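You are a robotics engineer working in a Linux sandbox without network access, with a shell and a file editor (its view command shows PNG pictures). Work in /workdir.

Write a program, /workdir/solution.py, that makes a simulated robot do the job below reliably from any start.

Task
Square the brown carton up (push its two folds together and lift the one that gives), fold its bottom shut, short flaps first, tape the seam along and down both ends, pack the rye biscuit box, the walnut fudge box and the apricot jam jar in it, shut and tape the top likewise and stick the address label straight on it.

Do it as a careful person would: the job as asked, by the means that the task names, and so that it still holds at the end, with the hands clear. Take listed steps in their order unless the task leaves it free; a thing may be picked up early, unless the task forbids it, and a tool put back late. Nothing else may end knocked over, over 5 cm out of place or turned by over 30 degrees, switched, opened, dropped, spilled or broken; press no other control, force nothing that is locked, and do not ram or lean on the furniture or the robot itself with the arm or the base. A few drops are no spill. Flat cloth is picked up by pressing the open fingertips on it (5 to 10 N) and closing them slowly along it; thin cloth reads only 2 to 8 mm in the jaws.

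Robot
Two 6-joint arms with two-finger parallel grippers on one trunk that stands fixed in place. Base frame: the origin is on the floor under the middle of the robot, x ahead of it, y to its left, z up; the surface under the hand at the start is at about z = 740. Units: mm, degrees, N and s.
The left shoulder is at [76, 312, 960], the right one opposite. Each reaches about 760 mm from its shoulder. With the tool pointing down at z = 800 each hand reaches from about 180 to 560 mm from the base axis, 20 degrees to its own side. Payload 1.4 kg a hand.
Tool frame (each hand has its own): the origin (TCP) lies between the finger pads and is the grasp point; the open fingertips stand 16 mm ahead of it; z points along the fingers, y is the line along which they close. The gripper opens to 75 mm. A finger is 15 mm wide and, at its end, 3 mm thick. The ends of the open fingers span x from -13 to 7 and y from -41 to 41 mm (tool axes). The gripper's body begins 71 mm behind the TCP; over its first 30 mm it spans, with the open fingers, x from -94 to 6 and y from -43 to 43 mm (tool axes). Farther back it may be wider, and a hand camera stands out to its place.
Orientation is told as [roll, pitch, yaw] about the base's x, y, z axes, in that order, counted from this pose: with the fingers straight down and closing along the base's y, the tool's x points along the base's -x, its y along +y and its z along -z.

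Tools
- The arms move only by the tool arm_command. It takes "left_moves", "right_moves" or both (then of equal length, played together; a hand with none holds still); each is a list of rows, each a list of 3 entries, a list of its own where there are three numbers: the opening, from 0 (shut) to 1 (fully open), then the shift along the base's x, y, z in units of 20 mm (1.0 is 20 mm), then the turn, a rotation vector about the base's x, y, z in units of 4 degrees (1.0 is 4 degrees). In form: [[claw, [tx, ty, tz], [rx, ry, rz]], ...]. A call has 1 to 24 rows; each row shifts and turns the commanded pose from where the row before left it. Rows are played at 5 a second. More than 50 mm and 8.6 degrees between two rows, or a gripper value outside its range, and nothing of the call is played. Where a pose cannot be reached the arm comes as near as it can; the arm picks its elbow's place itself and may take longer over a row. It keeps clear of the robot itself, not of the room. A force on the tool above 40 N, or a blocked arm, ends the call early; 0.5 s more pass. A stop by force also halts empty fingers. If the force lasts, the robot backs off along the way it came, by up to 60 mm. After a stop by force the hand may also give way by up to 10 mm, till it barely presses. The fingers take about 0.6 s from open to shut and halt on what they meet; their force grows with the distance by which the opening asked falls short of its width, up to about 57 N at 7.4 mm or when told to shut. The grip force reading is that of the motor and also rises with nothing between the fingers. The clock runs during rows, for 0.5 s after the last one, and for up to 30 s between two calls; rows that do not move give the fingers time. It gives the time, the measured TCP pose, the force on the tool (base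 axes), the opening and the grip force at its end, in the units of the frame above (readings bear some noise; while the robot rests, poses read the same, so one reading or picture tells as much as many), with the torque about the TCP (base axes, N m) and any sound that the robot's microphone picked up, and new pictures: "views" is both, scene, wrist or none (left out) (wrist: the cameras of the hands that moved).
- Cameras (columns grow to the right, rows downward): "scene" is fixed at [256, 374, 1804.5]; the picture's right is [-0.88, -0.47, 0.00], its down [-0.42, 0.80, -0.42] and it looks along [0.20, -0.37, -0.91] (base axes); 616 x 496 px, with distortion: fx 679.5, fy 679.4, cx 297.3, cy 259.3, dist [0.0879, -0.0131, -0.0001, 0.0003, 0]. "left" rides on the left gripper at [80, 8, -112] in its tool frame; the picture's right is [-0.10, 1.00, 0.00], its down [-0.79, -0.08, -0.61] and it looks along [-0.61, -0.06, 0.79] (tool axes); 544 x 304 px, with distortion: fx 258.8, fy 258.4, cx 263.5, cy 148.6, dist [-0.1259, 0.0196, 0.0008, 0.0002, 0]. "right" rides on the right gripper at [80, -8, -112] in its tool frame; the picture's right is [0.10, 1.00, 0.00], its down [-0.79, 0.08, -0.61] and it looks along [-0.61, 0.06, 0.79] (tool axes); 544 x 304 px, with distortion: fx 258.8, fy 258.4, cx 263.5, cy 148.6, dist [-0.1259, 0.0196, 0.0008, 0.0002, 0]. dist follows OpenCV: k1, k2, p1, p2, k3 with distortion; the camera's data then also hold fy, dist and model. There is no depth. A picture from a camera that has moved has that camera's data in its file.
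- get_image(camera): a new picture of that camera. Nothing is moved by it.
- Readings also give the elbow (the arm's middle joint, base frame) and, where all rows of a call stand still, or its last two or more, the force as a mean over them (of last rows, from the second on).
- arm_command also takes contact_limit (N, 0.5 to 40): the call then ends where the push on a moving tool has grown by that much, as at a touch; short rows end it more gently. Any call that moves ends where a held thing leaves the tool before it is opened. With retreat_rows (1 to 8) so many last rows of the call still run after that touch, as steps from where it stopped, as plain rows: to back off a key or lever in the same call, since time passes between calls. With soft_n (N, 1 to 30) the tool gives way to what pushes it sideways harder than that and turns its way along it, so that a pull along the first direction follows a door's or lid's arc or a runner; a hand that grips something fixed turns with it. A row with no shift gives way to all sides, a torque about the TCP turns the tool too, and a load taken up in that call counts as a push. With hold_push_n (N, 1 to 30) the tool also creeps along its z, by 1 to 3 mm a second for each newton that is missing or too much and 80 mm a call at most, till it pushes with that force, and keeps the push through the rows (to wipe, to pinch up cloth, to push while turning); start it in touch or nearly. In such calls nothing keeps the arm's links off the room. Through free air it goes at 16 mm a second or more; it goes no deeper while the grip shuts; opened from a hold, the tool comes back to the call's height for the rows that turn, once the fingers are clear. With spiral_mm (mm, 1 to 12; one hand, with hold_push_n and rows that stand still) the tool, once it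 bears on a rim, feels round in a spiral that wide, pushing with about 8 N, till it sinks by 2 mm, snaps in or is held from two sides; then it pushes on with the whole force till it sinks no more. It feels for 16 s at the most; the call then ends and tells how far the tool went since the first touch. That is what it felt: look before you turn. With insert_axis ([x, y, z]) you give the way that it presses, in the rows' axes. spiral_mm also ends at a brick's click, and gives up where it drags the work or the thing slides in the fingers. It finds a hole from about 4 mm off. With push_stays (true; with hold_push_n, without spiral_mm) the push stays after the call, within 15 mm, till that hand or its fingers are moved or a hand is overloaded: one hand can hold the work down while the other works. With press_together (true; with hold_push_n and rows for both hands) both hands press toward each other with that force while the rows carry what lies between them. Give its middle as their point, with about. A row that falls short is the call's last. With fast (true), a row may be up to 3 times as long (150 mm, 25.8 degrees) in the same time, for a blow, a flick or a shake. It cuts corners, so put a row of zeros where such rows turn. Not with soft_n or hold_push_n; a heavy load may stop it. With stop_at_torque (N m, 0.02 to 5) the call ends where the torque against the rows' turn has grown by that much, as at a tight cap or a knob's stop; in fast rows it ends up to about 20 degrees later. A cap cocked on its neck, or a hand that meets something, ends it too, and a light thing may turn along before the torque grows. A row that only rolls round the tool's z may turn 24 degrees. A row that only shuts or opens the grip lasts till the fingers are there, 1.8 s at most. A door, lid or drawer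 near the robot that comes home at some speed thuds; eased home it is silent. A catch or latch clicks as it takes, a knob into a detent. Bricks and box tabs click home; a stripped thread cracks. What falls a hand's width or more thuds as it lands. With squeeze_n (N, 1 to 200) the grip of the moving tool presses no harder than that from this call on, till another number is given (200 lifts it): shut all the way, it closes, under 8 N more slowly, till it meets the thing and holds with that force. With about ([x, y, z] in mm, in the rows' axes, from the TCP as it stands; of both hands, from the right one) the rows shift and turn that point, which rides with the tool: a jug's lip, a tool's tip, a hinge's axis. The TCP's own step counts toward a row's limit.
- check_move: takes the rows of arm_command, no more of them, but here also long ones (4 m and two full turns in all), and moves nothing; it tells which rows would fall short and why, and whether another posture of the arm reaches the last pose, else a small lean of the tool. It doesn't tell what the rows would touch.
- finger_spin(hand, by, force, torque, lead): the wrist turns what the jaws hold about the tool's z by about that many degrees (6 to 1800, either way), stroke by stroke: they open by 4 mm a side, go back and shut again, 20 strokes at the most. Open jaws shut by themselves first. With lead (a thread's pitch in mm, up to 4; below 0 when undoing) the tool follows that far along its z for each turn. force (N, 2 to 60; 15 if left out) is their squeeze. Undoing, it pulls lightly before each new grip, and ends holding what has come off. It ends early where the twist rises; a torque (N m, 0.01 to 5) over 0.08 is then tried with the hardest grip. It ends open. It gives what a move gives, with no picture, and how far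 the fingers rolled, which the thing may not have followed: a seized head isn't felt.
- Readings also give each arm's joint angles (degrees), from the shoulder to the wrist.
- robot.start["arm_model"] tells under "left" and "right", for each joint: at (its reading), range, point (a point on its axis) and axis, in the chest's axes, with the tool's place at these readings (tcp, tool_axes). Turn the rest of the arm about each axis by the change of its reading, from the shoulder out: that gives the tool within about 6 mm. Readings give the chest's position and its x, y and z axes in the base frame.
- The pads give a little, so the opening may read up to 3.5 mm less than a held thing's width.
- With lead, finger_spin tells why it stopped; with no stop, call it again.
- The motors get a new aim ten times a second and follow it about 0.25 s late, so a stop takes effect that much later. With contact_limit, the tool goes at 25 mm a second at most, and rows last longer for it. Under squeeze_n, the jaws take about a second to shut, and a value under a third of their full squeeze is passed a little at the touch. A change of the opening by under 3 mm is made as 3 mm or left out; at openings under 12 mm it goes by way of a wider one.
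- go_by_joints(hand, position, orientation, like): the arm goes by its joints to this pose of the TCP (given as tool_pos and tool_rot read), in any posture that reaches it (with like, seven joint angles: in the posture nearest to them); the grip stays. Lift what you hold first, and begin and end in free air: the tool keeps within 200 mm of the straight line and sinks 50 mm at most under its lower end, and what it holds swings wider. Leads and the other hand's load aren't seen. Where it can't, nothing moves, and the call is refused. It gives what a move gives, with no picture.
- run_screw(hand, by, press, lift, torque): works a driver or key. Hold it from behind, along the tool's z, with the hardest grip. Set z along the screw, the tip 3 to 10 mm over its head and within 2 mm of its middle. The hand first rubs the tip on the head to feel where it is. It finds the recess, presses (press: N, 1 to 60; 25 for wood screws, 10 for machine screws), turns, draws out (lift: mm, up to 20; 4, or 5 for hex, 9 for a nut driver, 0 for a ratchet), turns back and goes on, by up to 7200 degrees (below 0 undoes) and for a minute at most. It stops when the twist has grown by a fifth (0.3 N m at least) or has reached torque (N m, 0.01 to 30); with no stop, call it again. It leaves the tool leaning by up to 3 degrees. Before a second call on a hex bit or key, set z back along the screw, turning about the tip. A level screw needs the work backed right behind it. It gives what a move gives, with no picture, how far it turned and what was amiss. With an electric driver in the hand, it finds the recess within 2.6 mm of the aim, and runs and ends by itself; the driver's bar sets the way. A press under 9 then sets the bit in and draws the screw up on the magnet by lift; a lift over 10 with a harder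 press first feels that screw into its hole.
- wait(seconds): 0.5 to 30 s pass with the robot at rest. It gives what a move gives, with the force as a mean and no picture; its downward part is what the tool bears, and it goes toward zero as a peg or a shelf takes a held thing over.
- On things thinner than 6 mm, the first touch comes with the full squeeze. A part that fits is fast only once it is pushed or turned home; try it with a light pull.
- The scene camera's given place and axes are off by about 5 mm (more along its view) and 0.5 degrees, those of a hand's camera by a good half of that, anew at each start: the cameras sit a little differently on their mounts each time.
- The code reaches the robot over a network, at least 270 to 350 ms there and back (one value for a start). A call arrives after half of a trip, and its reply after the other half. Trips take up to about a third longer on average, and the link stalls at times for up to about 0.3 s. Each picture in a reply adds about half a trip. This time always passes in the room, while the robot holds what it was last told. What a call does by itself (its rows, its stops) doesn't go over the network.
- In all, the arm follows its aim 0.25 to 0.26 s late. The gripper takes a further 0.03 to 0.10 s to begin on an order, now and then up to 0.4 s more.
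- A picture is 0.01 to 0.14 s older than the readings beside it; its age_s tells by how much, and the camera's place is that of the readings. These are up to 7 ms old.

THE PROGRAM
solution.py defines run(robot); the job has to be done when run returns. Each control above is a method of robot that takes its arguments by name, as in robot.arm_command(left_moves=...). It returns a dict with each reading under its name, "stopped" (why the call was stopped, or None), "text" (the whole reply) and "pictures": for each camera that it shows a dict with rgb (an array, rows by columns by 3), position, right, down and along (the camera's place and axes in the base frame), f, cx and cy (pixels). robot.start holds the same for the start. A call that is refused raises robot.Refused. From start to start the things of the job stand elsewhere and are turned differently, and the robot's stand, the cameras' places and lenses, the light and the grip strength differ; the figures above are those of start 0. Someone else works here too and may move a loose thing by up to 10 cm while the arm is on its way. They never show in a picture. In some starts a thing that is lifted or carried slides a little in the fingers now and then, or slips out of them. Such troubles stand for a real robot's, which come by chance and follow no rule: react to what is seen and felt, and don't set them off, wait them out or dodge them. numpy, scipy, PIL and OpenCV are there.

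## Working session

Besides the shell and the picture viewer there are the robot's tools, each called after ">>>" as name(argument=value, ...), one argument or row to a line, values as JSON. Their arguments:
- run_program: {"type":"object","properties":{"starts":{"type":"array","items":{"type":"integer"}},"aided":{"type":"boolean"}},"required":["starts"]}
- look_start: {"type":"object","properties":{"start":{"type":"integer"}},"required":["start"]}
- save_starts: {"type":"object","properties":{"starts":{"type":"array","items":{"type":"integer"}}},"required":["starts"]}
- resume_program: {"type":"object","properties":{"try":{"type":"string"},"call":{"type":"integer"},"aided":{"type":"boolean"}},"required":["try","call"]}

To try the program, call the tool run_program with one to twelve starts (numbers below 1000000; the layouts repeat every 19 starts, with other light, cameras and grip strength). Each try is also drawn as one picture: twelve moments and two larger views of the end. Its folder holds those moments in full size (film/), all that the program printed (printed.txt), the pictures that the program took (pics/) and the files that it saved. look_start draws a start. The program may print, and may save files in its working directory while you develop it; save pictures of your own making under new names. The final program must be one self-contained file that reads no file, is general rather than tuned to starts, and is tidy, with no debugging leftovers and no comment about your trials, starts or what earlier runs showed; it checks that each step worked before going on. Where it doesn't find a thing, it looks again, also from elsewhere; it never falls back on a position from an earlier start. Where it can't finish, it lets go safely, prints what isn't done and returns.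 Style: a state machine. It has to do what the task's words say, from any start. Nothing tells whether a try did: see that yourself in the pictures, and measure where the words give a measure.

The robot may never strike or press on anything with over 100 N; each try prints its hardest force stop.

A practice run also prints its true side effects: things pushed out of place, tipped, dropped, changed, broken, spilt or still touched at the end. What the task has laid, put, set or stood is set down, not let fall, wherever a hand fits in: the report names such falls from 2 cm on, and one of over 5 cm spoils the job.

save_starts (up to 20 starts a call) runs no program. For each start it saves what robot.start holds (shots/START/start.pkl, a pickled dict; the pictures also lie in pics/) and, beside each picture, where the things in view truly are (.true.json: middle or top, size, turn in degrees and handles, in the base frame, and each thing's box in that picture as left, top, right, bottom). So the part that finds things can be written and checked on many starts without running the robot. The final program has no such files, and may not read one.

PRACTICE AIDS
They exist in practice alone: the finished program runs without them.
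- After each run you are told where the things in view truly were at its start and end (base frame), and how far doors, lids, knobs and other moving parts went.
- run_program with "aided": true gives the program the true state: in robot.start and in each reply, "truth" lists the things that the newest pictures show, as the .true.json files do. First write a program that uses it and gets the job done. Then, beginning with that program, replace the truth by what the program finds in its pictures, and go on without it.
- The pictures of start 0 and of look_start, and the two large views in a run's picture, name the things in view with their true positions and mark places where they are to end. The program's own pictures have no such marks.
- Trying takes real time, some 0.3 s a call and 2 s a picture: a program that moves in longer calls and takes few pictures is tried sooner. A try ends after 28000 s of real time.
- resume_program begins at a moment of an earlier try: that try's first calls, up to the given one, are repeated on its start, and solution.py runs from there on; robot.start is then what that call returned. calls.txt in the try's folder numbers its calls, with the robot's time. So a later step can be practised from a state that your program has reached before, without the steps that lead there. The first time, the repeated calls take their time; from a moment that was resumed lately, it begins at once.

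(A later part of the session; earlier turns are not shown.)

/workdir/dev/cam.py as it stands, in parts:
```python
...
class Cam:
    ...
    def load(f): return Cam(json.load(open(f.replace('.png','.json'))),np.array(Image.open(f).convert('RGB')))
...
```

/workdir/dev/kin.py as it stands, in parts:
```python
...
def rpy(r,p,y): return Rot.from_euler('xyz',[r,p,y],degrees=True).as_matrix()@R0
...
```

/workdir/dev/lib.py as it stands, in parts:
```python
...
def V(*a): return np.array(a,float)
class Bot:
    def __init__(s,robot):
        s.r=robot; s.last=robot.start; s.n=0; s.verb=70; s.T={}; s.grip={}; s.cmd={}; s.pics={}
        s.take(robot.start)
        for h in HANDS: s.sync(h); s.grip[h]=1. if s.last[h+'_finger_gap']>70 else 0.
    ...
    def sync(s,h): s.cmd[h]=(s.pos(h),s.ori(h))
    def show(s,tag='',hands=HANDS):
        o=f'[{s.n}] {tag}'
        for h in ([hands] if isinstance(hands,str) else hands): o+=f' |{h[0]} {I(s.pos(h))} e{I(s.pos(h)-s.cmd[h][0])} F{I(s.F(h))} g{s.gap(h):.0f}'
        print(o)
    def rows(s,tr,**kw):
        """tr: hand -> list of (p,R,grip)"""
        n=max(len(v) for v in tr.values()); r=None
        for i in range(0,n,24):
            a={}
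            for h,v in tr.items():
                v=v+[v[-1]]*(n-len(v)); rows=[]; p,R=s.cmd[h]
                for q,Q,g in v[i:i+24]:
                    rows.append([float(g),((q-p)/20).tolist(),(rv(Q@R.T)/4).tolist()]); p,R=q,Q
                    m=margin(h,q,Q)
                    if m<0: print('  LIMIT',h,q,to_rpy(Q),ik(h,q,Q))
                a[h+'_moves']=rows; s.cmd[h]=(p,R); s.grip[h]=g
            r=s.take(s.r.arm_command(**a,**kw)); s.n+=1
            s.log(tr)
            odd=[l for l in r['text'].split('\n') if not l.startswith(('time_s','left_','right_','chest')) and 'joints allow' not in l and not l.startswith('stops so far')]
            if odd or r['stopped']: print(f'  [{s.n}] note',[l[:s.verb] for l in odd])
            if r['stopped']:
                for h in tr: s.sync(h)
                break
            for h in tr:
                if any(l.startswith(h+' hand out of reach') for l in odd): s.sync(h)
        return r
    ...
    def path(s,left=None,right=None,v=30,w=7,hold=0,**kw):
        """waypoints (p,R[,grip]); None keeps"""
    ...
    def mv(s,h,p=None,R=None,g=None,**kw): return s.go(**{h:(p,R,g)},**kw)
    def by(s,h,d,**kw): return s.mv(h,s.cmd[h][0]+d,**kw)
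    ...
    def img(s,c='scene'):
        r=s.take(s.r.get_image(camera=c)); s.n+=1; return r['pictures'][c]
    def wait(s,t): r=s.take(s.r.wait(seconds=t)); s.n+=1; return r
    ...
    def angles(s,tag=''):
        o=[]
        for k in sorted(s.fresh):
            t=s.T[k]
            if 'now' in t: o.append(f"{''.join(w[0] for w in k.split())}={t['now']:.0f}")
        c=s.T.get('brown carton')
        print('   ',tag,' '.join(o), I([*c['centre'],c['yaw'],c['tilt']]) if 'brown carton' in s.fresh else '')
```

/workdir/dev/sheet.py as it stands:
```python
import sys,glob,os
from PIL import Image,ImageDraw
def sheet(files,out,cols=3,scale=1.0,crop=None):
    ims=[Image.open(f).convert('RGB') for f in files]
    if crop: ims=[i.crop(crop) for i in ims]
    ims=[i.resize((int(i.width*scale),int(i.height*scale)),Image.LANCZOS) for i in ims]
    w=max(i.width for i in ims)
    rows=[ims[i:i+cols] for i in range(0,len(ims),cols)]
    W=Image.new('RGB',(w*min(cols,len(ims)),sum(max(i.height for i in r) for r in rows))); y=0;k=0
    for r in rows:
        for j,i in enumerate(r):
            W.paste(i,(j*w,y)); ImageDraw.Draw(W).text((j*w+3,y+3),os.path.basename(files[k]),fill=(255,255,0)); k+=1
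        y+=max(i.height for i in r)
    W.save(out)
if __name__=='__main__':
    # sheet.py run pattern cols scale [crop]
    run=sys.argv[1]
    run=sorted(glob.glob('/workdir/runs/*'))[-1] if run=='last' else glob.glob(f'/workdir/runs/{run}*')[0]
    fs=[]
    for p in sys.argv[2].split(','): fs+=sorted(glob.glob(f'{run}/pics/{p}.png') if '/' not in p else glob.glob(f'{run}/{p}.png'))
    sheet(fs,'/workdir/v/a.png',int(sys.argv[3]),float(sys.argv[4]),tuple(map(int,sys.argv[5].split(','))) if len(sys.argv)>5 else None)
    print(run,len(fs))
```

View /workdir/runs/014_start7/pics/000_scene.png

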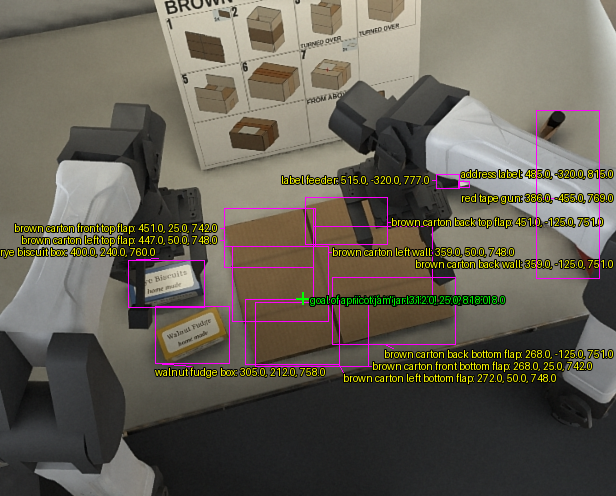

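```bash
cd /workdir; ls runs/014_start7/pics; python3 -c "
import json
d=json.load(open('shots/7/pics/000_scene.true.json'))
for t in (d if isinstance(d,list) else d.get('things',d)): print(t)
"; cat runs/012_start7/calls.txt | cut -c1-200 | head -60; ls runs/012_start7 runs/012_start7/film
```

```text
000_left.json
000_left.png
000_right.json
000_right.png
000_scene.json
000_scene.png
{'name': 'brown carton', 'centre': [359.0, 25.0, 742.0], 'size': [200.0, 106.0, 4.0], 'yaw': -90.0, 'tilt': 0, 'foot_top_z': [740.0, 743.0]}
{'name': 'rye biscuit box', 'centre': [400.0, 240.0, 760.0], 'size': [115.0, 55.0, 40.0], 'yaw': -90.0, 'tilt': 0, 'foot_top_z': [740.0, 780.0], 'box': [128, 260, 204, 307]}
{'name': 'brown carton inside', 'top': [312.0, 25.0, 818.0], 'size': [188.0, 138.0], 'yaw': -90.0}
{'name': 'walnut fudge box', 'centre': [305.0, 212.0, 758.0], 'size': [105.0, 52.0, 36.0], 'yaw': -80.0, 'tilt': 0, 'foot_top_z': [740.0, 776.0], 'box': [155, 306, 229, 363]}
{'name': 'apricot jam jar', 'centre': [495.0, 230.0, 765.0], 'size': [54.0, 54.0, 50.0], 'yaw': -90.0, 'tilt': 0, 'foot_top_z': [740.0, 790.0]}
{'name': 'address label', 'centre': [485.0, -320.0, 815.0], 'size': [70.0, 105.0, 0.0], 'yaw': -90.0, 'tilt': 0, 'foot_top_z': [814.0, 816.0], 'box': [458, 181, 469, 187]}
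{'name': 'brown carton back wall', 'centre': [359.0, -125.0, 751.0], 'moves': 'turns', 'axis': [-1.0, 0.0, 0.0], 'pivot': [360.0, -225.0, 749.0], 'now': 178.0, 'shut_open': [90.0, 0.0], 'box': [313, 226, 432, 302]}
{'name': 'brown carton back bottom flap', 'centre': [268.0, -125.0, 751.0], 'handles': [[238.0, -157.0, 751.0]], 'moves': 'turns', 'axis': [0.0, -1.0, 0.0], 'pivot': [306.0, -125.0, 751.0], 'now': 0.0, 'shut_open': [90.0, 0.0], 'box': [332, 277, 455, 344]}
{'name': 'brown carton back top flap', 'centre': [451.0, -125.0, 751.0], 'handles': [[481.0, -125.0, 751.0]], 'moves': 'turns', 'axis': [0.0, 1.0, 0.0], 'pivot': [413.0, -125.0, 751.0], 'now': 0.0, 'shut_open': [90.0, 0.0], 'box': [305, 197, 387, 244]}
{'name': 'brown carton front bottom flap', 'centre': [268.0, 25.0, 742.0], 'handles': [[238.0, 57.0, 742.0]], 'moves': 'turns', 'axis': [0.0, 1.0, 0.0], 'pivot': [306.0, 25.0, 742.0], 'now': 0.0, 'shut_open': [90.0, 0.0], 'box': [255, 302, 368, 366]}
{'name': 'brown carton left wall', 'centre': [359.0, 50.0, 748.0], 'moves': 'turns', 'axis': [-1.0, 0.0, 0.0], 'pivot': [359.0, -25.0, 749.0], 'now': 2.0, 'shut_open': [90.0, 0.0], 'box': [232, 246, 328, 321]}
{'name': 'brown carton left bottom flap', 'centre': [272.0, 50.0, 748.0], 'handles': [[242.0, 26.0, 749.0]], 'moves': 'turns', 'axis': [0.0, -1.0, 0.03], 'pivot': [310.0, 50.0, 748.0], 'now': 0.0, 'shut_open': [90.0, 0.0], 'box': [245, 299, 339, 364]}
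{'name': 'brown carton left top flap', 'centre': [447.0, 50.0, 748.0], 'handles': [[477.0, 50.0, 748.0]], 'moves': 'turns', 'axis': [0.0, 1.0, -0.03], 'pivot': [409.0, 50.0, 748.0], 'now': 0.0, 'shut_open': [90.0, 0.0], 'box': [224, 208, 313, 267]}
{'name': 'brown carton front top flap', 'centre': [451.0, 25.0, 742.0], 'handles': [[481.0, 25.0, 742.0]], 'moves': 'turns', 'axis': [0.0, -1.0, 0.0], 'pivot': [413.0, 25.0, 742.0], 'now': 0.0, 'shut_open': [90.0, 0.0], 'box': [224, 208, 315, 246]}
{'name': 'label feeder', 'centre': [515.0, -320.0, 777.0], 'size': [120.0, 118.0, 75.0], 'yaw': -90.0, 'tilt': 0, 'foot_top_z': [740.0, 815.0], 'box': [436, 174, 459, 188]}
{'name': 'red tape gun', 'centre': [386.0, -455.0, 769.0], 'size': [307.0, 125.0, 58.0], 'yaw': 0.0, 'tilt': 0, 'foot_top_z': [740.0, 798.0], 'handles': [[292.0, -472.0, 769.0]], 'box': [536, 110, 599, 278]}
1 1.9 s arm_command
2 4.4 s arm_command
3 6.2 s arm_command
4 7.7 s arm_command
5 8.1 s get_image
6 10.1 s arm_command
7 12.2 s arm_command
8 14.2 s arm_command
9 14.6 s get_image
10 17.2 s arm_command
11 17.6 s get_image
12 21.6 s arm_command
13 22.0 s get_image
14 25.4 s arm_command
15 25.8 s get_image
16 27.6 s arm_command
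17 27.9 s get_image
18 32.5 s arm_command
19 32.9 s get_image
20 43.9 s wait
21 44.2 s get_image
runs/012_start7:
calls.txt
film
film.png
log.jsonl
pics
printed.txt
solution.py

runs/012_start7/film:
00_0s.png
01_6s.png
02_8s.png
03_14s.png
04_15s.png
05_18s.png
06_26s.png
07_28s.png
08_33s.png
09_44s.png
10_44s.png
11_45s.png
```

```bash
cd /workdir; cat runs/012_start7/solution.py; cat runs/012_start7/printed.txt; ls v pics
```

```text
import sys; sys.path.insert(0,'/workdir/dev')
from lib import *
def run(robot):
    b=Bot(robot); b.verb=25; D=rpy(0,0,0)
    b.go(left=(V(359,90,830),D,0),right=(V(359,-190,830),D,0))
    b.go(left=(V(359,90,757),D),right=(V(359,-190,761),D),v=10); b.show()
    b.go(left=(V(335,60,757),D),right=(V(335,-220,761),D),v=8); b.show()
    b.go(left=(V(335,60,830),D),right=(V(335,-220,830),D)); b.img(); b.angles()
    c=V(*b.T['brown carton']['centre']); Y0=c[1]-25
    RL=rpy(-33,0,0); RR=rpy(24,0,0); x=c[0]-15
    tip=lambda t,R: t-R@V(0,0,16)+V(0,Y0,0)
    tl=V(x,140,742); tr=V(x,-240,742)
    b.go(left=(tip(tl+V(0,0,60),RL),RL,0),right=(tip(tr+V(0,0,60),RR),RR,0))
    z={'left':741,'right':742}
    def pose(f,th):
        t=np.radians(th)
        a=V(x,127-f*.15,z['left']+1); c=V(x,-77-150*np.cos(t)+f*.15,z['right']+2+150*np.sin(t)-max(0,th-20)*.2)
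        return loaded('left',tip(a,RL),RL,V(0,-f,-f*.15),a+V(0,Y0,0)),loaded('right',tip(c,RR),RR,V(0,f,0),c+V(0,Y0,0))
    def push(L):
        P=[pose(*x) for x in L]; b.path(left=[p[0] for p in P],right=[p[1] for p in P],v=7,w=3); b.img(); b.show(L[-1]); b.angles()
    b.go(left=(tip(V(x,136,742),RL),RL),right=(tip(V(x,-236,749),RR),RR),v=12); b.show()
    push([(0,2),(10,2)])
    push([(12,5),(12,10),(10,15),(6,22)])
    push([(4,30),(3,45),(2,60)])
    push([(1,75),(1,90)])
    def rel(tag,y=-190):
        p=b.cmd['right'][0]
        b.mv('right',V(x,y+Y0,p[2]),v=8); b.img(); b.angles(tag+' released'); b.wait(10); b.img(); b.angles('10 s')
    push([(0,100)])
    rel('100')
[2]  |l (359,89,762) e(0,-1,6) F(-1,1,11) g0 |r (359,-190,767) e(0,0,6) F(1,0,15) g0
[3]  |l (342,76,762) e(7,16,5) F(4,5,15) g0 |r (353,-202,766) e(18,18,5) F(3,5,16) g0
     bbf=0 btf=0 bw=178 fbf=0 ftf=0 lbf=0 ltf=0 lw=2 (344,11,742,-88,0)
[7]  |l (329,129,759) e(0,-2,4) F(-2,0,6) g0 |r (329,-258,764) e(0,-1,1) F(-3,1,2) g0
[9] (10, 2) |l (330,116,758) e(-2,13,-8) F(-2,9,1) g0 |r (326,-242,766) e(-2,-17,-8) F(1,-9,0) g0
     bbf=0 btf=0 bw=178 fbf=0 ftf=0 lbf=0 ltf=0 lw=2 (345,13,742,-89,0)
[11] (6, 22) |l (330,118,757) e(-1,8,-4) F(2,4,1) g0 |r (326,-236,813) e(-2,-14,-7) F(0,-7,0) g0
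     bbf=0 btf=0 bw=178 fbf=0 ftf=0 lbf=0 ltf=0 lw=2 (345,15,755,-89,8)
[13] (2, 60) |l (329,125,755) e(0,7,-2) F(-1,7,8) g0 |r (319,-205,872) e(-10,-37,-11) F(-2,-13,3) g0
     bbf=0 btf=0 bw=134 fbf=0 ftf=0 lbf=0 ltf=0 lw=46 rbf=0 rtf=-0 (346,21,745,-90,2)
[15] (1, 90) |l (329,126,755) e(0,6,-1) F(3,7,9) g0 |r (323,-85,909) e(-6,10,13) F(-1,-2,15) g0
     bbf=0 bw=88 fbf=0 ftf=0 lbf=0 ltf=0 lw=92 rbf=0 rtf=-0 rw=92 (347,20,743,-89,1)
[17] (0, 100) |l (330,126,755) e(1,4,0) F(2,9,4) g0 |r (320,-61,906) e(-9,10,16) F(-2,-4,18) g0
     bbf=0 btf=0 bw=76 fbf=0 lbf=0 ltf=9 lw=104 rbf=0 rtf=-0 rw=104 (347,11,743,-91,1)
    100 released bbf=0 btf=-0 bw=132 fbf=0 ftf=0 lbf=0 ltf=2 lw=48 rbf=0 rtf=-0 (349,12,742,-90,0)
    10 s bbf=0 btf=-0 bw=132 fbf=0 ftf=0 lbf=0 ltf=2 lw=48 rbf=0 rtf=-0 (349,12,742,-90,0)
pics:

v:
1.png
2.png
3.png
4.png
a.png
b.png
c.png
```

View /workdir/runs/012_start7/film.png

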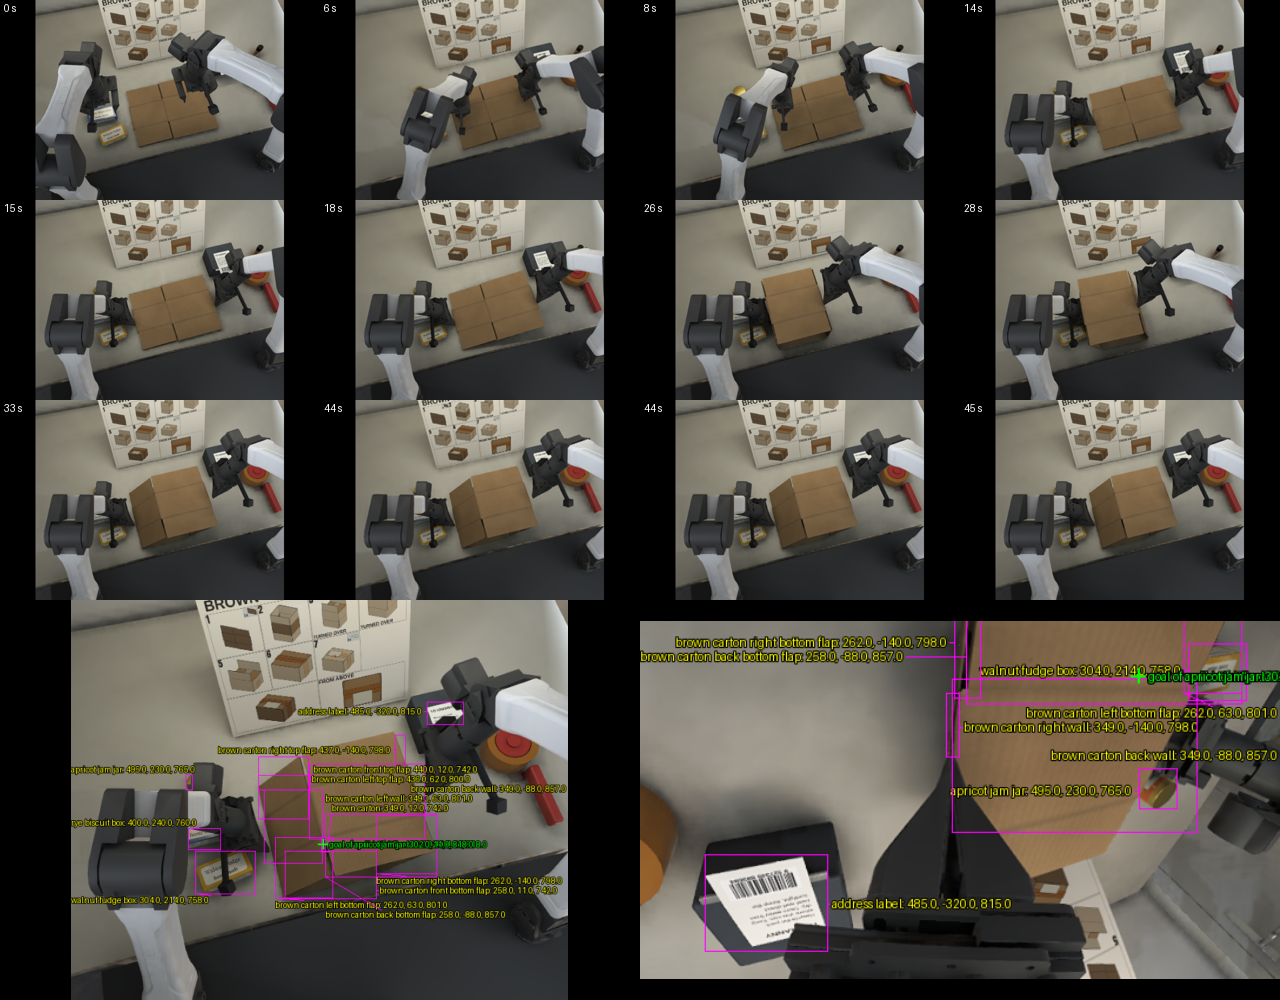

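```bash
cd /workdir; cat > solution.py <<'E'
import sys; sys.path.insert(0,'/workdir/dev')
from lib import *
def run(robot):
    b=Bot(robot); b.verb=25; D=rpy(0,0,0)
    RL=rpy(-33,0,0); RR=rpy(24,0,0); x=334
    tip=lambda t,R: t-R@V(0,0,16)
    b.show()
    # fold 1 at y=112, fold 2 at 48 deg
    def pose(y1,th,low=12,ins=0):
        t=np.radians(th); u=V(0,-np.cos(t),np.sin(t)); n=V(0,-np.sin(t),-np.cos(t))
        return (tip(V(x,y1+3,741),RL),RL),(tip(V(x,y1-200,742)+u*(150-low)+n*(3-ins),RR),RR)
    b.mv('right',V(x-10,-240,900)); 
    b.mv('right',pose(112,48)[1][0]+V(0,-20,0),RR,v=15)
    P=[pose(112-(th-48)/42*120,th) for th in range(48,91,6)]
    b.path(left=[p[0] for p in P],right=[p[1] for p in P],v=8); b.img(); b.show(); b.angles()
    RL2=rpy(-55,0,0)
    b.mv('left',tip(V(x,-5,742),RL2),RL2)
    for th in (100,110,120):
        b.mv('right',*pose(-8,th)[1],v=6); b.img(); b.show(th); b.angles()
    b.mv('left',tip(V(x,110,790),RL2),RL2); b.mv('left',V(x,250,900),D); b.img(); b.angles('left away')
    for top in (130,140,150,160):
        y1=b.T['brown carton']['centre'][1]+100
        b.path(right=[pose(y1,t)[1] for t in range(100 if top>130 else 120,top+1,5)],v=8); b.img(); b.show(top,'right'); b.angles()
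        b.path(right=[pose(y1,t)[1] for t in range(top,64,-5)],v=8); b.img(); b.angles('back')
E
```

```text
(no output)
```

>>> resume_program(
  try="012_start7",
  call=21,
  aided=true,
)

```text
start 7: the program crashed; ended at 91 s after 25 calls; force stops 2, the hardest at 40 N; side effects: none; picture: runs/015_start7/film.png
truly, at the start (base frame, mm): brown carton middle [359.0, 25.0, 742.0], turned -90.0 degrees; rye biscuit box middle [400.0, 240.0, 760.0], turned -90.0 degrees; brown carton inside top [312.0, 25.0, 818.0], turned -90.0 degrees; walnut fudge box middle [305.0, 212.0, 758.0], turned -80.0 degrees; apricot jam jar middle [495.0, 230.0, 765.0], turned -90.0 degrees; address label middle [485.0, -320.0, 815.0], turned -90.0 degrees; brown carton back wall middle [359.0, -125.0, 751.0], turned to 178.0 degrees (shut 90.0, open 0.0); brown carton back bottom flap middle [268.0, -125.0, 751.0], turned to 0.0 degrees (shut 90.0, open 0.0); brown carton back top flap middle [451.0, -125.0, 751.0], turned to 0.0 degrees (shut 90.0, open 0.0); brown carton front bottom flap middle [268.0, 25.0, 742.0], turned to 0.0 degrees (shut 90.0, open 0.0); brown carton left wall middle [359.0, 50.0, 748.0], turned to 2.0 degrees (shut 90.0, open 0.0); brown carton left bottom flap middle [272.0, 50.0, 748.0], turned to 0.0 degrees (shut 90.0, open 0.0); brown carton left top flap middle [447.0, 50.0, 748.0], turned to 0.0 degrees (shut 90.0, open 0.0); brown carton front top flap middle [451.0, 25.0, 742.0], turned to 0.0 degrees (shut 90.0, open 0.0); label feeder middle [515.0, -320.0, 777.0], turned -90.0 degrees; red tape gun middle [386.0, -455.0, 769.0], turned 0.0 degrees
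truly, at the end (base frame, mm): brown carton middle [340.0, 238.0, 742.0], turned -89.0 degrees; rye biscuit box middle [399.0, 397.0, 760.0], turned -93.0 degrees; brown carton inside top [293.0, 237.0, 818.0], turned -89.0 degrees; walnut fudge box middle [300.0, 392.0, 758.0], turned -89.0 degrees; apricot jam jar middle [496.0, 231.0, 765.0], turned -91.0 degrees; address label middle [485.0, -320.0, 815.0], turned -90.0 degrees; brown carton back wall middle [342.0, 128.0, 848.0], turned to 137.1 degrees (shut 90.0, open 0.0); brown carton left wall middle [340.0, 284.0, 796.0], turned to 42.9 degrees (shut 90.0, open 0.0); brown carton back bottom flap middle [250.0, 127.0, 848.0], turned to 0.0 degrees (shut 90.0, open 0.0); brown carton back top flap middle [433.0, 129.0, 848.0], turned to 0.0 degrees (shut 90.0, open 0.0); brown carton left bottom flap middle [252.0, 283.0, 796.0], turned to 0.0 degrees (shut 90.0, open 0.0); brown carton right wall middle [342.0, 82.0, 793.0], turned to 42.9 degrees (shut 90.0, open 0.0); brown carton left top flap middle [427.0, 285.0, 795.0], turned to 1.4 degrees (shut 90.0, open 0.0); brown carton right bottom flap middle [255.0, 81.0, 793.0], turned to 0.0 degrees (shut 90.0, open 0.0); brown carton front bottom flap middle [249.0, 237.0, 742.0], turned to 0.5 degrees (shut 90.0, open 0.0); brown carton front top flap middle [432.0, 239.0, 742.0], turned to 0.3 degrees (shut 90.0, open 0.0)
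truly, parts that move: brown carton back wall turns from 90 (shut) to 0 (open) degrees: 178 at the start, 104.1 to 178 on the way, 137.1 at the end; brown carton back bottom flap turns from 90 (shut) to 0 (open) degrees: 0 at the start, 0 to 0 on the way, 0 at the end; brown carton back top flap turns from 90 (shut) to 0 (open) degrees: 0 at the start, 0 to 0 on the way, 0 at the end; brown carton front bottom flap turns from 90 (shut) to 0 (open) degrees: 0 at the start, 0 to 0.5 on the way, 0.5 at the end; brown carton left wall turns from 90 (shut) to 0 (open) degrees: 2 at the start, 2 to 75.9 on the way, 42.9 at the end; brown carton left bottom flap turns from 90 (shut) to 0 (open) degrees: 0 at the start, 0 to 0 on the way, 0 at the end; brown carton left top flap turns from 90 (shut) to 0 (open) degrees: 0 at the start, 0 to 1.5 on the way, 1.4 at the end; brown carton front top flap turns from 90 (shut) to 0 (open) degrees: 0 at the start, 0 to 0.3 on the way, 0.3 at the end
) g0 |r (334,-150,879) e(0,-2,1) F(1,-1,1) g0
     bbf=0 btf=-0 bw=105 fbf=0 lbf=0 ltf=1 lw=75 rbf=0 rtf=-0 rw=75 (352,-8,742,-91,0)
    left away bbf=0 btf=0 bw=129 fbf=0 lbf=0 ltf=1 lw=51 rbf=0 rtf=-0 rw=51 (348,49,742,-91,0)
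[16] 130 |r (330,25,864) e(-4,-4,0) F(-2,-3,2) g0
     bbf=0 btf=0 bw=137 fbf=0 lbf=0 ltf=1 lw=43 rbf=0 rtf=-0 rw=43 (340,238,742,-89,0)
    back bbf=0 btf=0 bw=137 fbf=0 ftf=0 lbf=0 ltf=1 lw=43 rbf=0 rw=43 (340,238,742,-89,0)
  LIMIT right [334.  213.  867.8] [24.  0.  0.] None
  LIMIT right [334.  217.9 864.3] [24.  0.  0.] None
  LIMIT right [334.  222.4 860.3] [24.  0.  0.] None
  LIMIT right [334.  227.  856.3] [24.  0.  0.] None
  [21] note ['right hand out of reach, ']
  LIMIT right [334.  231.1 852. ] [24.  0.  0.] None
  LIMIT right [334.  235.3 847.6] [24.  0.  0.] None
  [22] note ['right hand out of reach, ']
[23] 140 |r (334,195,884) e(0,0,0) F(-3,-5,-1) g0
     bbf=0 btf=0 bw=137 fbf=0 ftf=0 lbf=0 ltf=1 lw=43 rbf=0 rw=43 (340,238,742,-89,0)
  LIMIT right [334.1 212.4 868.3] [24.   0.   0.1] None
  LIMIT right [334.  218.1 863.1] [24.  0.  0.] None
  LIMIT right [334.  223.8 858. ] [24.  0.  0.] None
  LIMIT right [334.  229.6 852.8] [24.  0.  0.] None
  LIMIT right [334.  235.3 847.6] [24.  0.  0.] None
  LIMIT right [334.  231.1 852. ] [24.  0.  0.] None
  LIMIT right [334.  227.  856.3] [24.  0.  0.] None
  LIMIT right [334.  222.4 860.3] [24.  0.  0.] None
  LIMIT right [334.  217.9 864.3] [24.  0.  0.] None
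  LIMIT right [334.  213.  867.8] [24.  0.  0.] None
  [24] note ['right hand out of reach, ']
Traceback (most recent call last):
  File "solution.py", line 24, in run
    b.path(right=[pose(y1,t)[1] for t in range(top,64,-5)],v=8); b.img(); b.angles('back')
    ~~~~~~^^^^^^^^^^^^^^^^^^^^^^^^^^^^^^^^^^^^^^^^^^^^^^^^^^^^^
  File "/workdir/dev/lib.py", line 72, in path
    return s.rows(tr,**kw)
           ~~~~~~^^^^^^^^^
  File "/workdir/dev/lib.py", line 41, in rows
    r=s.take(s.r.arm_command(**a,**kw)); s.n+=1
             ~~~~~~~~~~~~~~~^^^^^^^^^^
Refused: row 1 steps farther than a row can; nothing moved
```

```bash
cd /workdir; head -30 runs/015_start7/printed.txt; python3 dev/sheet.py last '*scene*' 3 0.7 150,50,616,400
```

```text
[0]  |l (329,123,755) e(0,0,0) F(0,2,4) g0 |r (329,-203,890) e(0,0,0) F(1,0,0) g0
  [3] note ['stopped in row 10 (left h']
[4]  |l (333,101,756) e(0,0,0) F(1,1,2) g0 |r (334,-200,872) e(0,0,0) F(0,-1,2) g0
     bbf=0 btf=-0 bw=126 fbf=0 lbf=0 ltf=2 lw=54 rbf=0 rtf=-0 rw=54 (351,-4,742,-91,0)
  [5] note ['stopped in row 2 (left ha']
[7] 100 |l (333,99,756) e(0,0,0) F(2,3,4) g0 |r (334,-195,892) e(0,-1,-1) F(0,0,-1) g0
     bbf=0 btf=-0 bw=125 fbf=0 lbf=0 ltf=1 lw=55 rbf=0 rtf=-0 rw=55 (352,-7,747,-91,3)
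[9] 110 |l (333,99,756) e(0,0,0) F(2,2,3) g0 |r (333,-172,888) e(-1,-2,1) F(-2,-2,0) g0
     bbf=0 btf=-0 bw=113 fbf=0 lbf=0 ltf=1 lw=67 rbf=0 rtf=-0 rw=67 (351,-7,742,-91,0)
[11] 120 |l (333,99,756) e(0,0,0) F(2,3,2) g0 |r (334,-150,879) e(0,-2,1) F(1,-1,1) g0
     bbf=0 btf=-0 bw=105 fbf=0 lbf=0 ltf=1 lw=75 rbf=0 rtf=-0 rw=75 (352,-8,742,-91,0)
    left away bbf=0 btf=0 bw=129 fbf=0 lbf=0 ltf=1 lw=51 rbf=0 rtf=-0 rw=51 (348,49,742,-91,0)
[16] 130 |r (330,25,864) e(-4,-4,0) F(-2,-3,2) g0
     bbf=0 btf=0 bw=137 fbf=0 lbf=0 ltf=1 lw=43 rbf=0 rtf=-0 rw=43 (340,238,742,-89,0)
    back bbf=0 btf=0 bw=137 fbf=0 ftf=0 lbf=0 ltf=1 lw=43 rbf=0 rw=43 (340,238,742,-89,0)
  LIMIT right [334.  213.  867.8] [24.  0.  0.] None
  LIMIT right [334.  217.9 864.3] [24.  0.  0.] None
  LIMIT right [334.  222.4 860.3] [24.  0.  0.] None
  LIMIT right [334.  227.  856.3] [24.  0.  0.] None
  [21] note ['right hand out of reach, ']
  LIMIT right [334.  231.1 852. ] [24.  0.  0.] None
  LIMIT right [334.  235.3 847.6] [24.  0.  0.] None
  [22] note ['right hand out of reach, ']
[23] 140 |r (334,195,884) e(0,0,0) F(-3,-5,-1) g0
     bbf=0 btf=0 bw=137 fbf=0 ftf=0 lbf=0 ltf=1 lw=43 rbf=0 rw=43 (340,238,742,-89,0)
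  LIMIT right [334.1 212.4 868.3] [24.   0.   0.1] None
  LIMIT right [334.  218.1 863.1] [24.  0.  0.] None
  LIMIT right [334.  223.8 858. ] [24.  0.  0.] None
  LIMIT right [334.  229.6 852.8] [24.  0.  0.] None
  LIMIT right [334.  235.3 847.6] [24.  0.  0.] None
/workdir/runs/015_start7 9
```

View /workdir/v/a.png

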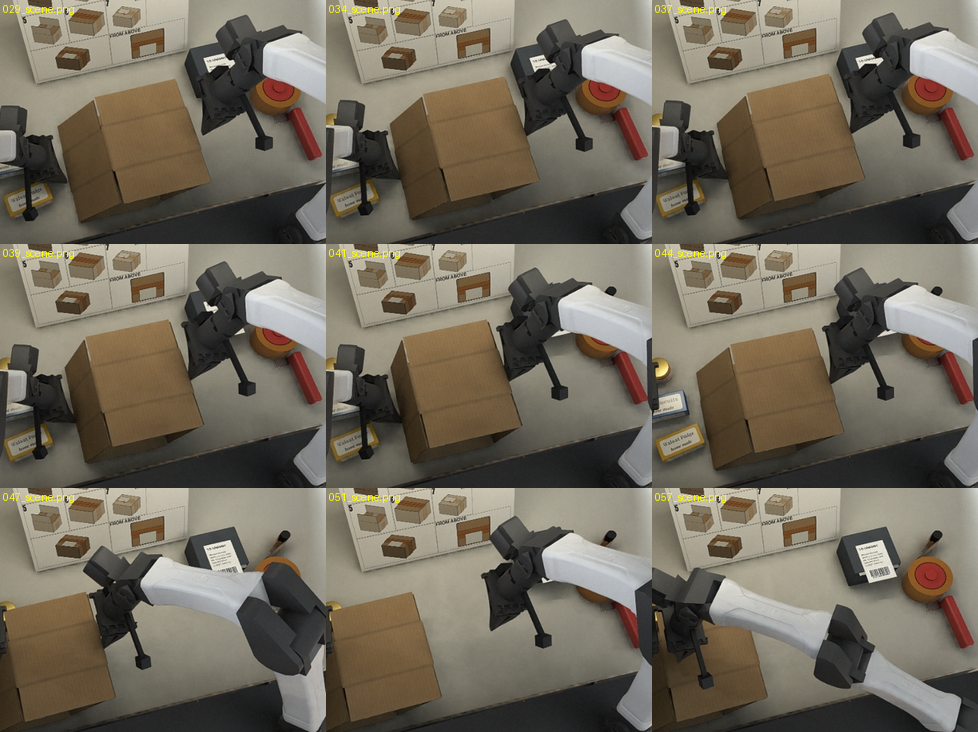

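```bash
cd /workdir; python3 - <<'E'
s=open('dev/lib.py').read()
s=s.replace("""                for h in tr: s.sync(h)
                break""","""                for h in tr: s.sync(h)
                if s.strict and 'contact_limit' not in kw and 'stop_at_torque' not in kw:
                    s.show('STOP '+str(r['stopped'])[:150]); s.img(); raise SystemExit
                break""").replace("s.verb=70;","s.verb=70; s.strict=True;")
open('dev/lib.py','w').write(s)
E
cat > solution.py <<'E'
import sys; sys.path.insert(0,'/workdir/dev')
from lib import *
def run(robot):
    b=Bot(robot); b.verb=25; D=rpy(0,0,0)
    RL=rpy(-33,0,0); RR=rpy(24,0,0); x=334
    tip=lambda t,R: t-R@V(0,0,16)
    b.show()
    def pose(y1,th,low=12,ins=0):
        t=np.radians(th); u=V(0,-np.cos(t),np.sin(t)); n=V(0,-np.sin(t),-np.cos(t))
        return (tip(V(x,y1+3,748),RL),RL),(tip(V(x,y1-200,742)+u*(150-low)+n*(3-ins),RR),RR)
    b.mv('right',V(x-10,-240,900)); b.mv('left',*pose(112,48)[0])
    b.mv('right',pose(112,48)[1][0]+V(0,-20,0),RR,v=15)
    P=[pose(112-(th-48)/42*120,th) for th in range(48,91,6)]
    b.path(left=[p[0] for p in P],right=[p[1] for p in P],v=8); b.img(); b.show(); b.angles()
    RL2=rpy(-55,0,0)
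    b.mv('left',tip(V(x,-5,748),RL2),RL2)
    for th in (100,110,120):
        b.mv('right',*pose(-8,th)[1],v=6); b.img(); b.show(th); b.angles()
E
```

```text
(no output)
```

>>> resume_program(
  try="012_start7",
  call=21,
  aided=true,
)

```text
start 7: the program ran to its end; ended at 64 s after 12 calls; force stops 0; side effects: parcel right is still touched; parcel left is still touched; picture: runs/016_start7/film.png
truly, at the start (base frame, mm): brown carton middle [359.0, 25.0, 742.0], turned -90.0 degrees; rye biscuit box middle [400.0, 240.0, 760.0], turned -90.0 degrees; brown carton inside top [312.0, 25.0, 818.0], turned -90.0 degrees; walnut fudge box middle [305.0, 212.0, 758.0], turned -80.0 degrees; apricot jam jar middle [495.0, 230.0, 765.0], turned -90.0 degrees; address label middle [485.0, -320.0, 815.0], turned -90.0 degrees; brown carton back wall middle [359.0, -125.0, 751.0], turned to 178.0 degrees (shut 90.0, open 0.0); brown carton back bottom flap middle [268.0, -125.0, 751.0], turned to 0.0 degrees (shut 90.0, open 0.0); brown carton back top flap middle [451.0, -125.0, 751.0], turned to 0.0 degrees (shut 90.0, open 0.0); brown carton front bottom flap middle [268.0, 25.0, 742.0], turned to 0.0 degrees (shut 90.0, open 0.0); brown carton left wall middle [359.0, 50.0, 748.0], turned to 2.0 degrees (shut 90.0, open 0.0); brown carton left bottom flap middle [272.0, 50.0, 748.0], turned to 0.0 degrees (shut 90.0, open 0.0); brown carton left top flap middle [447.0, 50.0, 748.0], turned to 0.0 degrees (shut 90.0, open 0.0); brown carton front top flap middle [451.0, 25.0, 742.0], turned to 0.0 degrees (shut 90.0, open 0.0); label feeder middle [515.0, -320.0, 777.0], turned -90.0 degrees; red tape gun middle [386.0, -455.0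, 769.0], turned 0.0 degrees
truly, at the end (base frame, mm): brown carton middle [350.0, -100.0, 743.0], turned -92.0 degrees; rye biscuit box middle [400.0, 240.0, 760.0], turned -90.0 degrees; walnut fudge box middle [304.0, 214.0, 758.0], turned -80.0 degrees; apricot jam jar middle [495.0, 230.0, 765.0], turned -90.0 degrees; address label middle [485.0, -320.0, 815.0], turned -90.0 degrees; brown carton left wall middle [354.0, 34.0, 813.0], turned to 116.2 degrees (shut 90.0, open 0.0); brown carton right wall middle [348.0, -169.0, 812.0], turned to 116.2 degrees (shut 90.0, open 0.0); brown carton left bottom flap middle [266.0, 36.0, 813.0], turned to 0.0 degrees (shut 90.0, open 0.0); brown carton right bottom flap middle [261.0, -167.0, 812.0], turned to 0.0 degrees (shut 90.0, open 0.0); brown carton back wall middle [352.0, -35.0, 882.0], turned to 63.8 degrees (shut 90.0, open 0.0); brown carton left top flap middle [441.0, 31.0, 813.0], turned to 1.4 degrees (shut 90.0, open 0.0); brown carton right top flap middle [436.0, -171.0, 812.0], turned to -0.0 degrees (shut 90.0, open 0.0); brown carton front bottom flap middle [259.0, -98.0, 743.0], turned to 0.2 degrees (shut 90.0, open 0.0); brown carton back bottom flap middle [261.0, -33.0, 882.0], turned to 0.0 degrees (shut 90.0, open 0.0); brown carton back top flap middle [443.0, -37.0, 882.0], turned to -0.0 degrees (shut 90.0, open 0.0); label feeder middle [515.0, -320.0, 777.0], turned -90.0 degrees
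truly, parts that move: brown carton back wall turns from 90 (shut) to 0 (open) degrees: 178 at the start, 63.8 to 178 on the way, 63.8 at the end; brown carton back bottom flap turns from 90 (shut) to 0 (open) degrees: 0 at the start, 0 to 0 on the way, 0 at the end; brown carton back top flap turns from 90 (shut) to 0 (open) degrees: 0 at the start, 0 to 0 on the way, -0 at the end; brown carton front bottom flap turns from 90 (shut) to 0 (open) degrees: 0 at the start, 0 to 0.2 on the way, 0.2 at the end; brown carton left wall turns from 90 (shut) to 0 (open) degrees: 2 at the start, 2 to 116.2 on the way, 116.2 at the end; brown carton left bottom flap turns from 90 (shut) to 0 (open) degrees: 0 at the start, 0 to 0 on the way, 0 at the end; brown carton left top flap turns from 90 (shut) to 0 (open) degrees: 0 at the start, 0 to 1.5 on the way, 1.4 at the end; brown carton front top flap turns from 90 (shut) to 0 (open) degrees: 0 at the start, 0 to 0.2 on the way, 0.2 at the end
[0]  |l (329,123,755) e(0,0,0) F(0,2,4) g0 |r (329,-203,890) e(0,0,0) F(1,0,0) g0
[5]  |l (333,7,760) e(-1,3,-2) F(-2,2,1) g0 |r (333,-220,894) e(-1,-2,-1) F(-1,0,-2) g0
     bbf=0 btf=-0 bw=95 fbf=0 lbf=0 ltf=1 lw=85 rbf=0 rtf=-0 rw=85 (350,-97,742,-91,0)
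[8] 100 |l (333,10,756) e(-1,1,-1) F(0,3,2) g0 |r (333,-196,894) e(-1,-3,1) F(0,-2,1) g0
     bbf=0 btf=-0 bw=85 fbf=0 lbf=0 ltf=1 lw=95 rbf=0 rtf=-0 rw=95 (351,-100,743,-91,1)
[10] 110 |l (333,10,756) e(-1,1,-1) F(-1,1,2) g0 |r (333,-173,888) e(-1,-3,1) F(1,-2,1) g0
     bbf=0 btf=-0 bw=74 fbf=0 lbf=0 ltf=1 lw=106 rbf=0 rtf=-0 rw=106 (350,-100,743,-91,0)
[12] 120 |l (333,10,756) e(-1,1,-1) F(0,1,2) g0 |r (332,-151,879) e(-2,-3,1) F(-1,-2,1) g0
     bbf=0 btf=-0 bw=64 fbf=0 lbf=0 ltf=1 lw=116 rbf=0 rtf=-0 rw=116 (350,-100,743,-92,1)
```

```bash
cd /workdir; cat > solution.py <<'E'
import sys; sys.path.insert(0,'/workdir/dev')
from lib import *
def run(robot):
    b=Bot(robot); b.verb=25; D=rpy(0,0,0)
    RL=rpy(-33,0,0); RR=rpy(24,0,0); x=334
    tip=lambda t,R: t-R@V(0,0,16)
    def pose(y1,th,low=12,ins=0):
        t=np.radians(th); u=V(0,-np.cos(t),np.sin(t)); n=V(0,-np.sin(t),-np.cos(t))
        return (tip(V(x,y1+3,748),RL),RL),(tip(V(x,y1-200,742)+u*(150-low)+n*(3-ins),RR),RR)
    b.mv('right',*pose(-8,124)[1],v=6); b.img(); b.angles()
    b.by('left',V(0,110,50),v=15); b.mv('left',V(x,280,900),D); b.img(); b.angles('left away')
    for top in (135,150,165):
        y1=b.T['brown carton']['centre'][1]+92
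        b.path(right=[pose(y1,t)[1] for t in range(125,top+1,5)],v=8); b.img(); b.show(top,'right'); b.angles()
        b.path(right=[pose(y1,t)[1] for t in range(top,124,-5)],v=8); b.img(); b.angles('back')
    for lo in (110,100,90,80):
        b.path(right=[pose(y1,t)[1] for t in (lo+10,lo+5,lo)],v=8); b.img(); b.angles(lo)
    b.wait(20); b.img(); b.angles()
E
tail -2 runs/016_start7/calls.txt
```

```text
32 62.9 s arm_command
33 63.3 s get_image
```

>>> resume_program(
  try="016_start7",
  call=33,
  aided=true,
)

```text
start 7: the program ran to its end; ended at 94 s after 16 calls; force stops 1, the hardest at 41 N; side effects: parcel back is still touched; parcel right top is still touched; picture: runs/017_start7/film.png
truly, at the start (base frame, mm): brown carton middle [359.0, 25.0, 742.0], turned -90.0 degrees; rye biscuit box middle [400.0, 240.0, 760.0], turned -90.0 degrees; brown carton inside top [312.0, 25.0, 818.0], turned -90.0 degrees; walnut fudge box middle [305.0, 212.0, 758.0], turned -80.0 degrees; apricot jam jar middle [495.0, 230.0, 765.0], turned -90.0 degrees; address label middle [485.0, -320.0, 815.0], turned -90.0 degrees; brown carton back wall middle [359.0, -125.0, 751.0], turned to 178.0 degrees (shut 90.0, open 0.0); brown carton back bottom flap middle [268.0, -125.0, 751.0], turned to 0.0 degrees (shut 90.0, open 0.0); brown carton back top flap middle [451.0, -125.0, 751.0], turned to 0.0 degrees (shut 90.0, open 0.0); brown carton front bottom flap middle [268.0, 25.0, 742.0], turned to 0.0 degrees (shut 90.0, open 0.0); brown carton left wall middle [359.0, 50.0, 748.0], turned to 2.0 degrees (shut 90.0, open 0.0); brown carton left bottom flap middle [272.0, 50.0, 748.0], turned to 0.0 degrees (shut 90.0, open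 0.0); brown carton left top flap middle [447.0, 50.0, 748.0], turned to 0.0 degrees (shut 90.0, open 0.0); brown carton front top flap middle [451.0, 25.0, 742.0], turned to 0.0 degrees (shut 90.0, open 0.0); label feeder middle [515.0, -320.0, 777.0], turned -90.0 degrees; red tape gun middle [386.0, -455.0, 769.0], turned 0.0 degrees
truly, at the end (base frame, mm): brown carton middle [345.0, 167.0, 743.0], turned -89.0 degrees; rye biscuit box middle [402.0, 339.0, 760.0], turned -91.0 degrees; brown carton inside top [297.0, 168.0, 820.0], turned -89.0 degrees; walnut fudge box middle [301.0, 333.0, 758.0], turned -91.0 degrees; address label middle [485.0, -320.0, 815.0], turned -90.0 degrees; brown carton right wall middle [345.0, 85.0, 819.0], turned to 104.4 degrees (shut 90.0, open 0.0); brown carton right bottom flap middle [258.0, 84.0, 818.0], turned to 0.0 degrees (shut 90.0, open 0.0); brown carton left wall middle [343.0, 289.0, 816.0], turned to 104.4 degrees (shut 90.0, open 0.0); brown carton back wall middle [344.0, 206.0, 892.0], turned to 75.6 degrees (shut 90.0, open 0.0); brown carton right top flap middle [432.0, 87.0, 819.0], turned to 1.7 degrees (shut 90.0, open 0.0); brown carton left bottom flap middle [256.0, 288.0, 815.0], turned to 0.1 degrees (shut 90.0, open 0.0); brown carton left top flap middle [431.0, 289.0, 817.0], turned to 1.4 degrees (shut 90.0, open 0.0); brown carton back bottom flap middle [252.0, 206.0, 891.0], turned to 0.0 degrees (shut 90.0, open 0.0); brown carton front bottom flap middle [253.0, 167.0, 743.0], turned to 0.5 degrees (shut 90.0, open 0.0); brown carton back top flap middle [435.0, 207.0, 892.0], turned to -0.0 degrees (shut 90.0, open 0.0); brown carton front top flap middle [436.0, 168.0, 744.0], turned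 to 0.2 degrees (shut 90.0, open 0.0)
truly, parts that move: brown carton back wall turns from 90 (shut) to 0 (open) degrees: 178 at the start, 57.2 to 178 on the way, 75.6 at the end; brown carton back bottom flap turns from 90 (shut) to 0 (open) degrees: 0 at the start, 0 to 0 on the way, 0 at the end; brown carton back top flap turns from 90 (shut) to 0 (open) degrees: 0 at the start, 0 to 0 on the way, -0 at the end; brown carton front bottom flap turns from 90 (shut) to 0 (open) degrees: 0 at the start, 0 to 0.5 on the way, 0.5 at the end; brown carton left wall turns from 90 (shut) to 0 (open) degrees: 2 at the start, 2 to 122.8 on the way, 104.4 at the end; brown carton left bottom flap turns from 90 (shut) to 0 (open) degrees: 0 at the start, 0 to 0.1 on the way, 0.1 at the end; brown carton left top flap turns from 90 (shut) to 0 (open) degrees: 0 at the start, 0 to 2.9 on the way, 1.4 at the end; brown carton front top flap turns from 90 (shut) to 0 (open) degrees: 0 at the start, 0 to 0.2 on the way, 0.2 at the end
     bbf=0 bw=57 fbf=0 ftf=0 lbf=0 ltf=3 lw=123 rbf=0 rtf=-0 rw=123 (349,-104,745,-93,1)
    left away bbf=0 btf=-0 bw=64 fbf=0 lbf=0 ltf=1 lw=116 rbf=0 rtf=-0 rw=116 (351,-87,742,-92,0)
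[7] 135 |r (335,-104,857) e(1,2,0) F(0,-1,1) g0
     bbf=0 btf=-0 bw=94 fbf=0 lbf=0 ltf=1 lw=86 rbf=0 rtf=-0 rw=86 (357,10,742,-94,0)
    back bbf=0 btf=-0 bw=101 fbf=0 lbf=0 ltf=1 lw=79 rbf=0 rtf=-0 rw=79 (357,10,742,-94,0)
[11] 150 |r (333,13,828) e(-1,0,-1) F(-2,-4,2) g0
     bbf=0 bw=76 fbf=0 ftf=0 lbf=0 ltf=2 lw=104 rbf=0 rtf=-0 rw=104 (348,103,742,-91,0)
    back bbf=0 btf=-0 bw=104 fbf=0 lbf=0 ltf=2 lw=76 rbf=0 rtf=-0 rw=76 (347,114,742,-91,0)
  [15] note ['stopped in row 4 (right h']
[15] STOP stopped in row 4 (right hand): the force on the tool passed its limit at 41 N (the readings are from after the stop); the commanded pose is now the me |l (334,307,904) e(0,27,4) F(0,1,0) g0 |r (322,73,812) e(0,0,0) F(0,-1,2) g0
```

```bash
cd /workdir; cat > solution.py <<'E'
import sys; sys.path.insert(0,'/workdir/dev')
from lib import *
def run(robot):
    b=Bot(robot); b.verb=25; D=rpy(0,0,0)
    RL=rpy(-33,0,0); RR=rpy(24,0,0); x=345
    tip=lambda t,R: t-R@V(0,0,16)
    b.mv('right',V(x,-250,900),v=15); b.mv('right',V(x,-240,930),RR)
    b.by('left',V(0,110,50),v=15); b.mv('left',V(x,280,900),D); b.img(); b.angles('left away')
    R=rpy(10,0,0)
    for top in (130,140,150):
        y1=b.T['brown carton']['centre'][1]+100; th=b.T['left wall']['now']
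        def pose(th,dz=0):
            t=np.radians(th); return tip(V(x,y1-200+25-150*np.cos(t),745+150*np.sin(t)+dz),R),R
        b.mv('right',*pose(th,15)); b.mv('right',*pose(th,-3),v=4); b.img(); b.show('touch','right'); b.angles()
        b.path(right=[pose(t,-3) for t in np.arange(th,top+1,5)],v=8); b.img(); b.show(top,'right'); b.angles()
        b.path(right=[pose(t,4) for t in range(top,89,-5)]+[pose(90,20)],v=8); b.img(); b.angles('back')
    b.wait(20); b.img(); b.angles()
E
```

```text
(no output)
```

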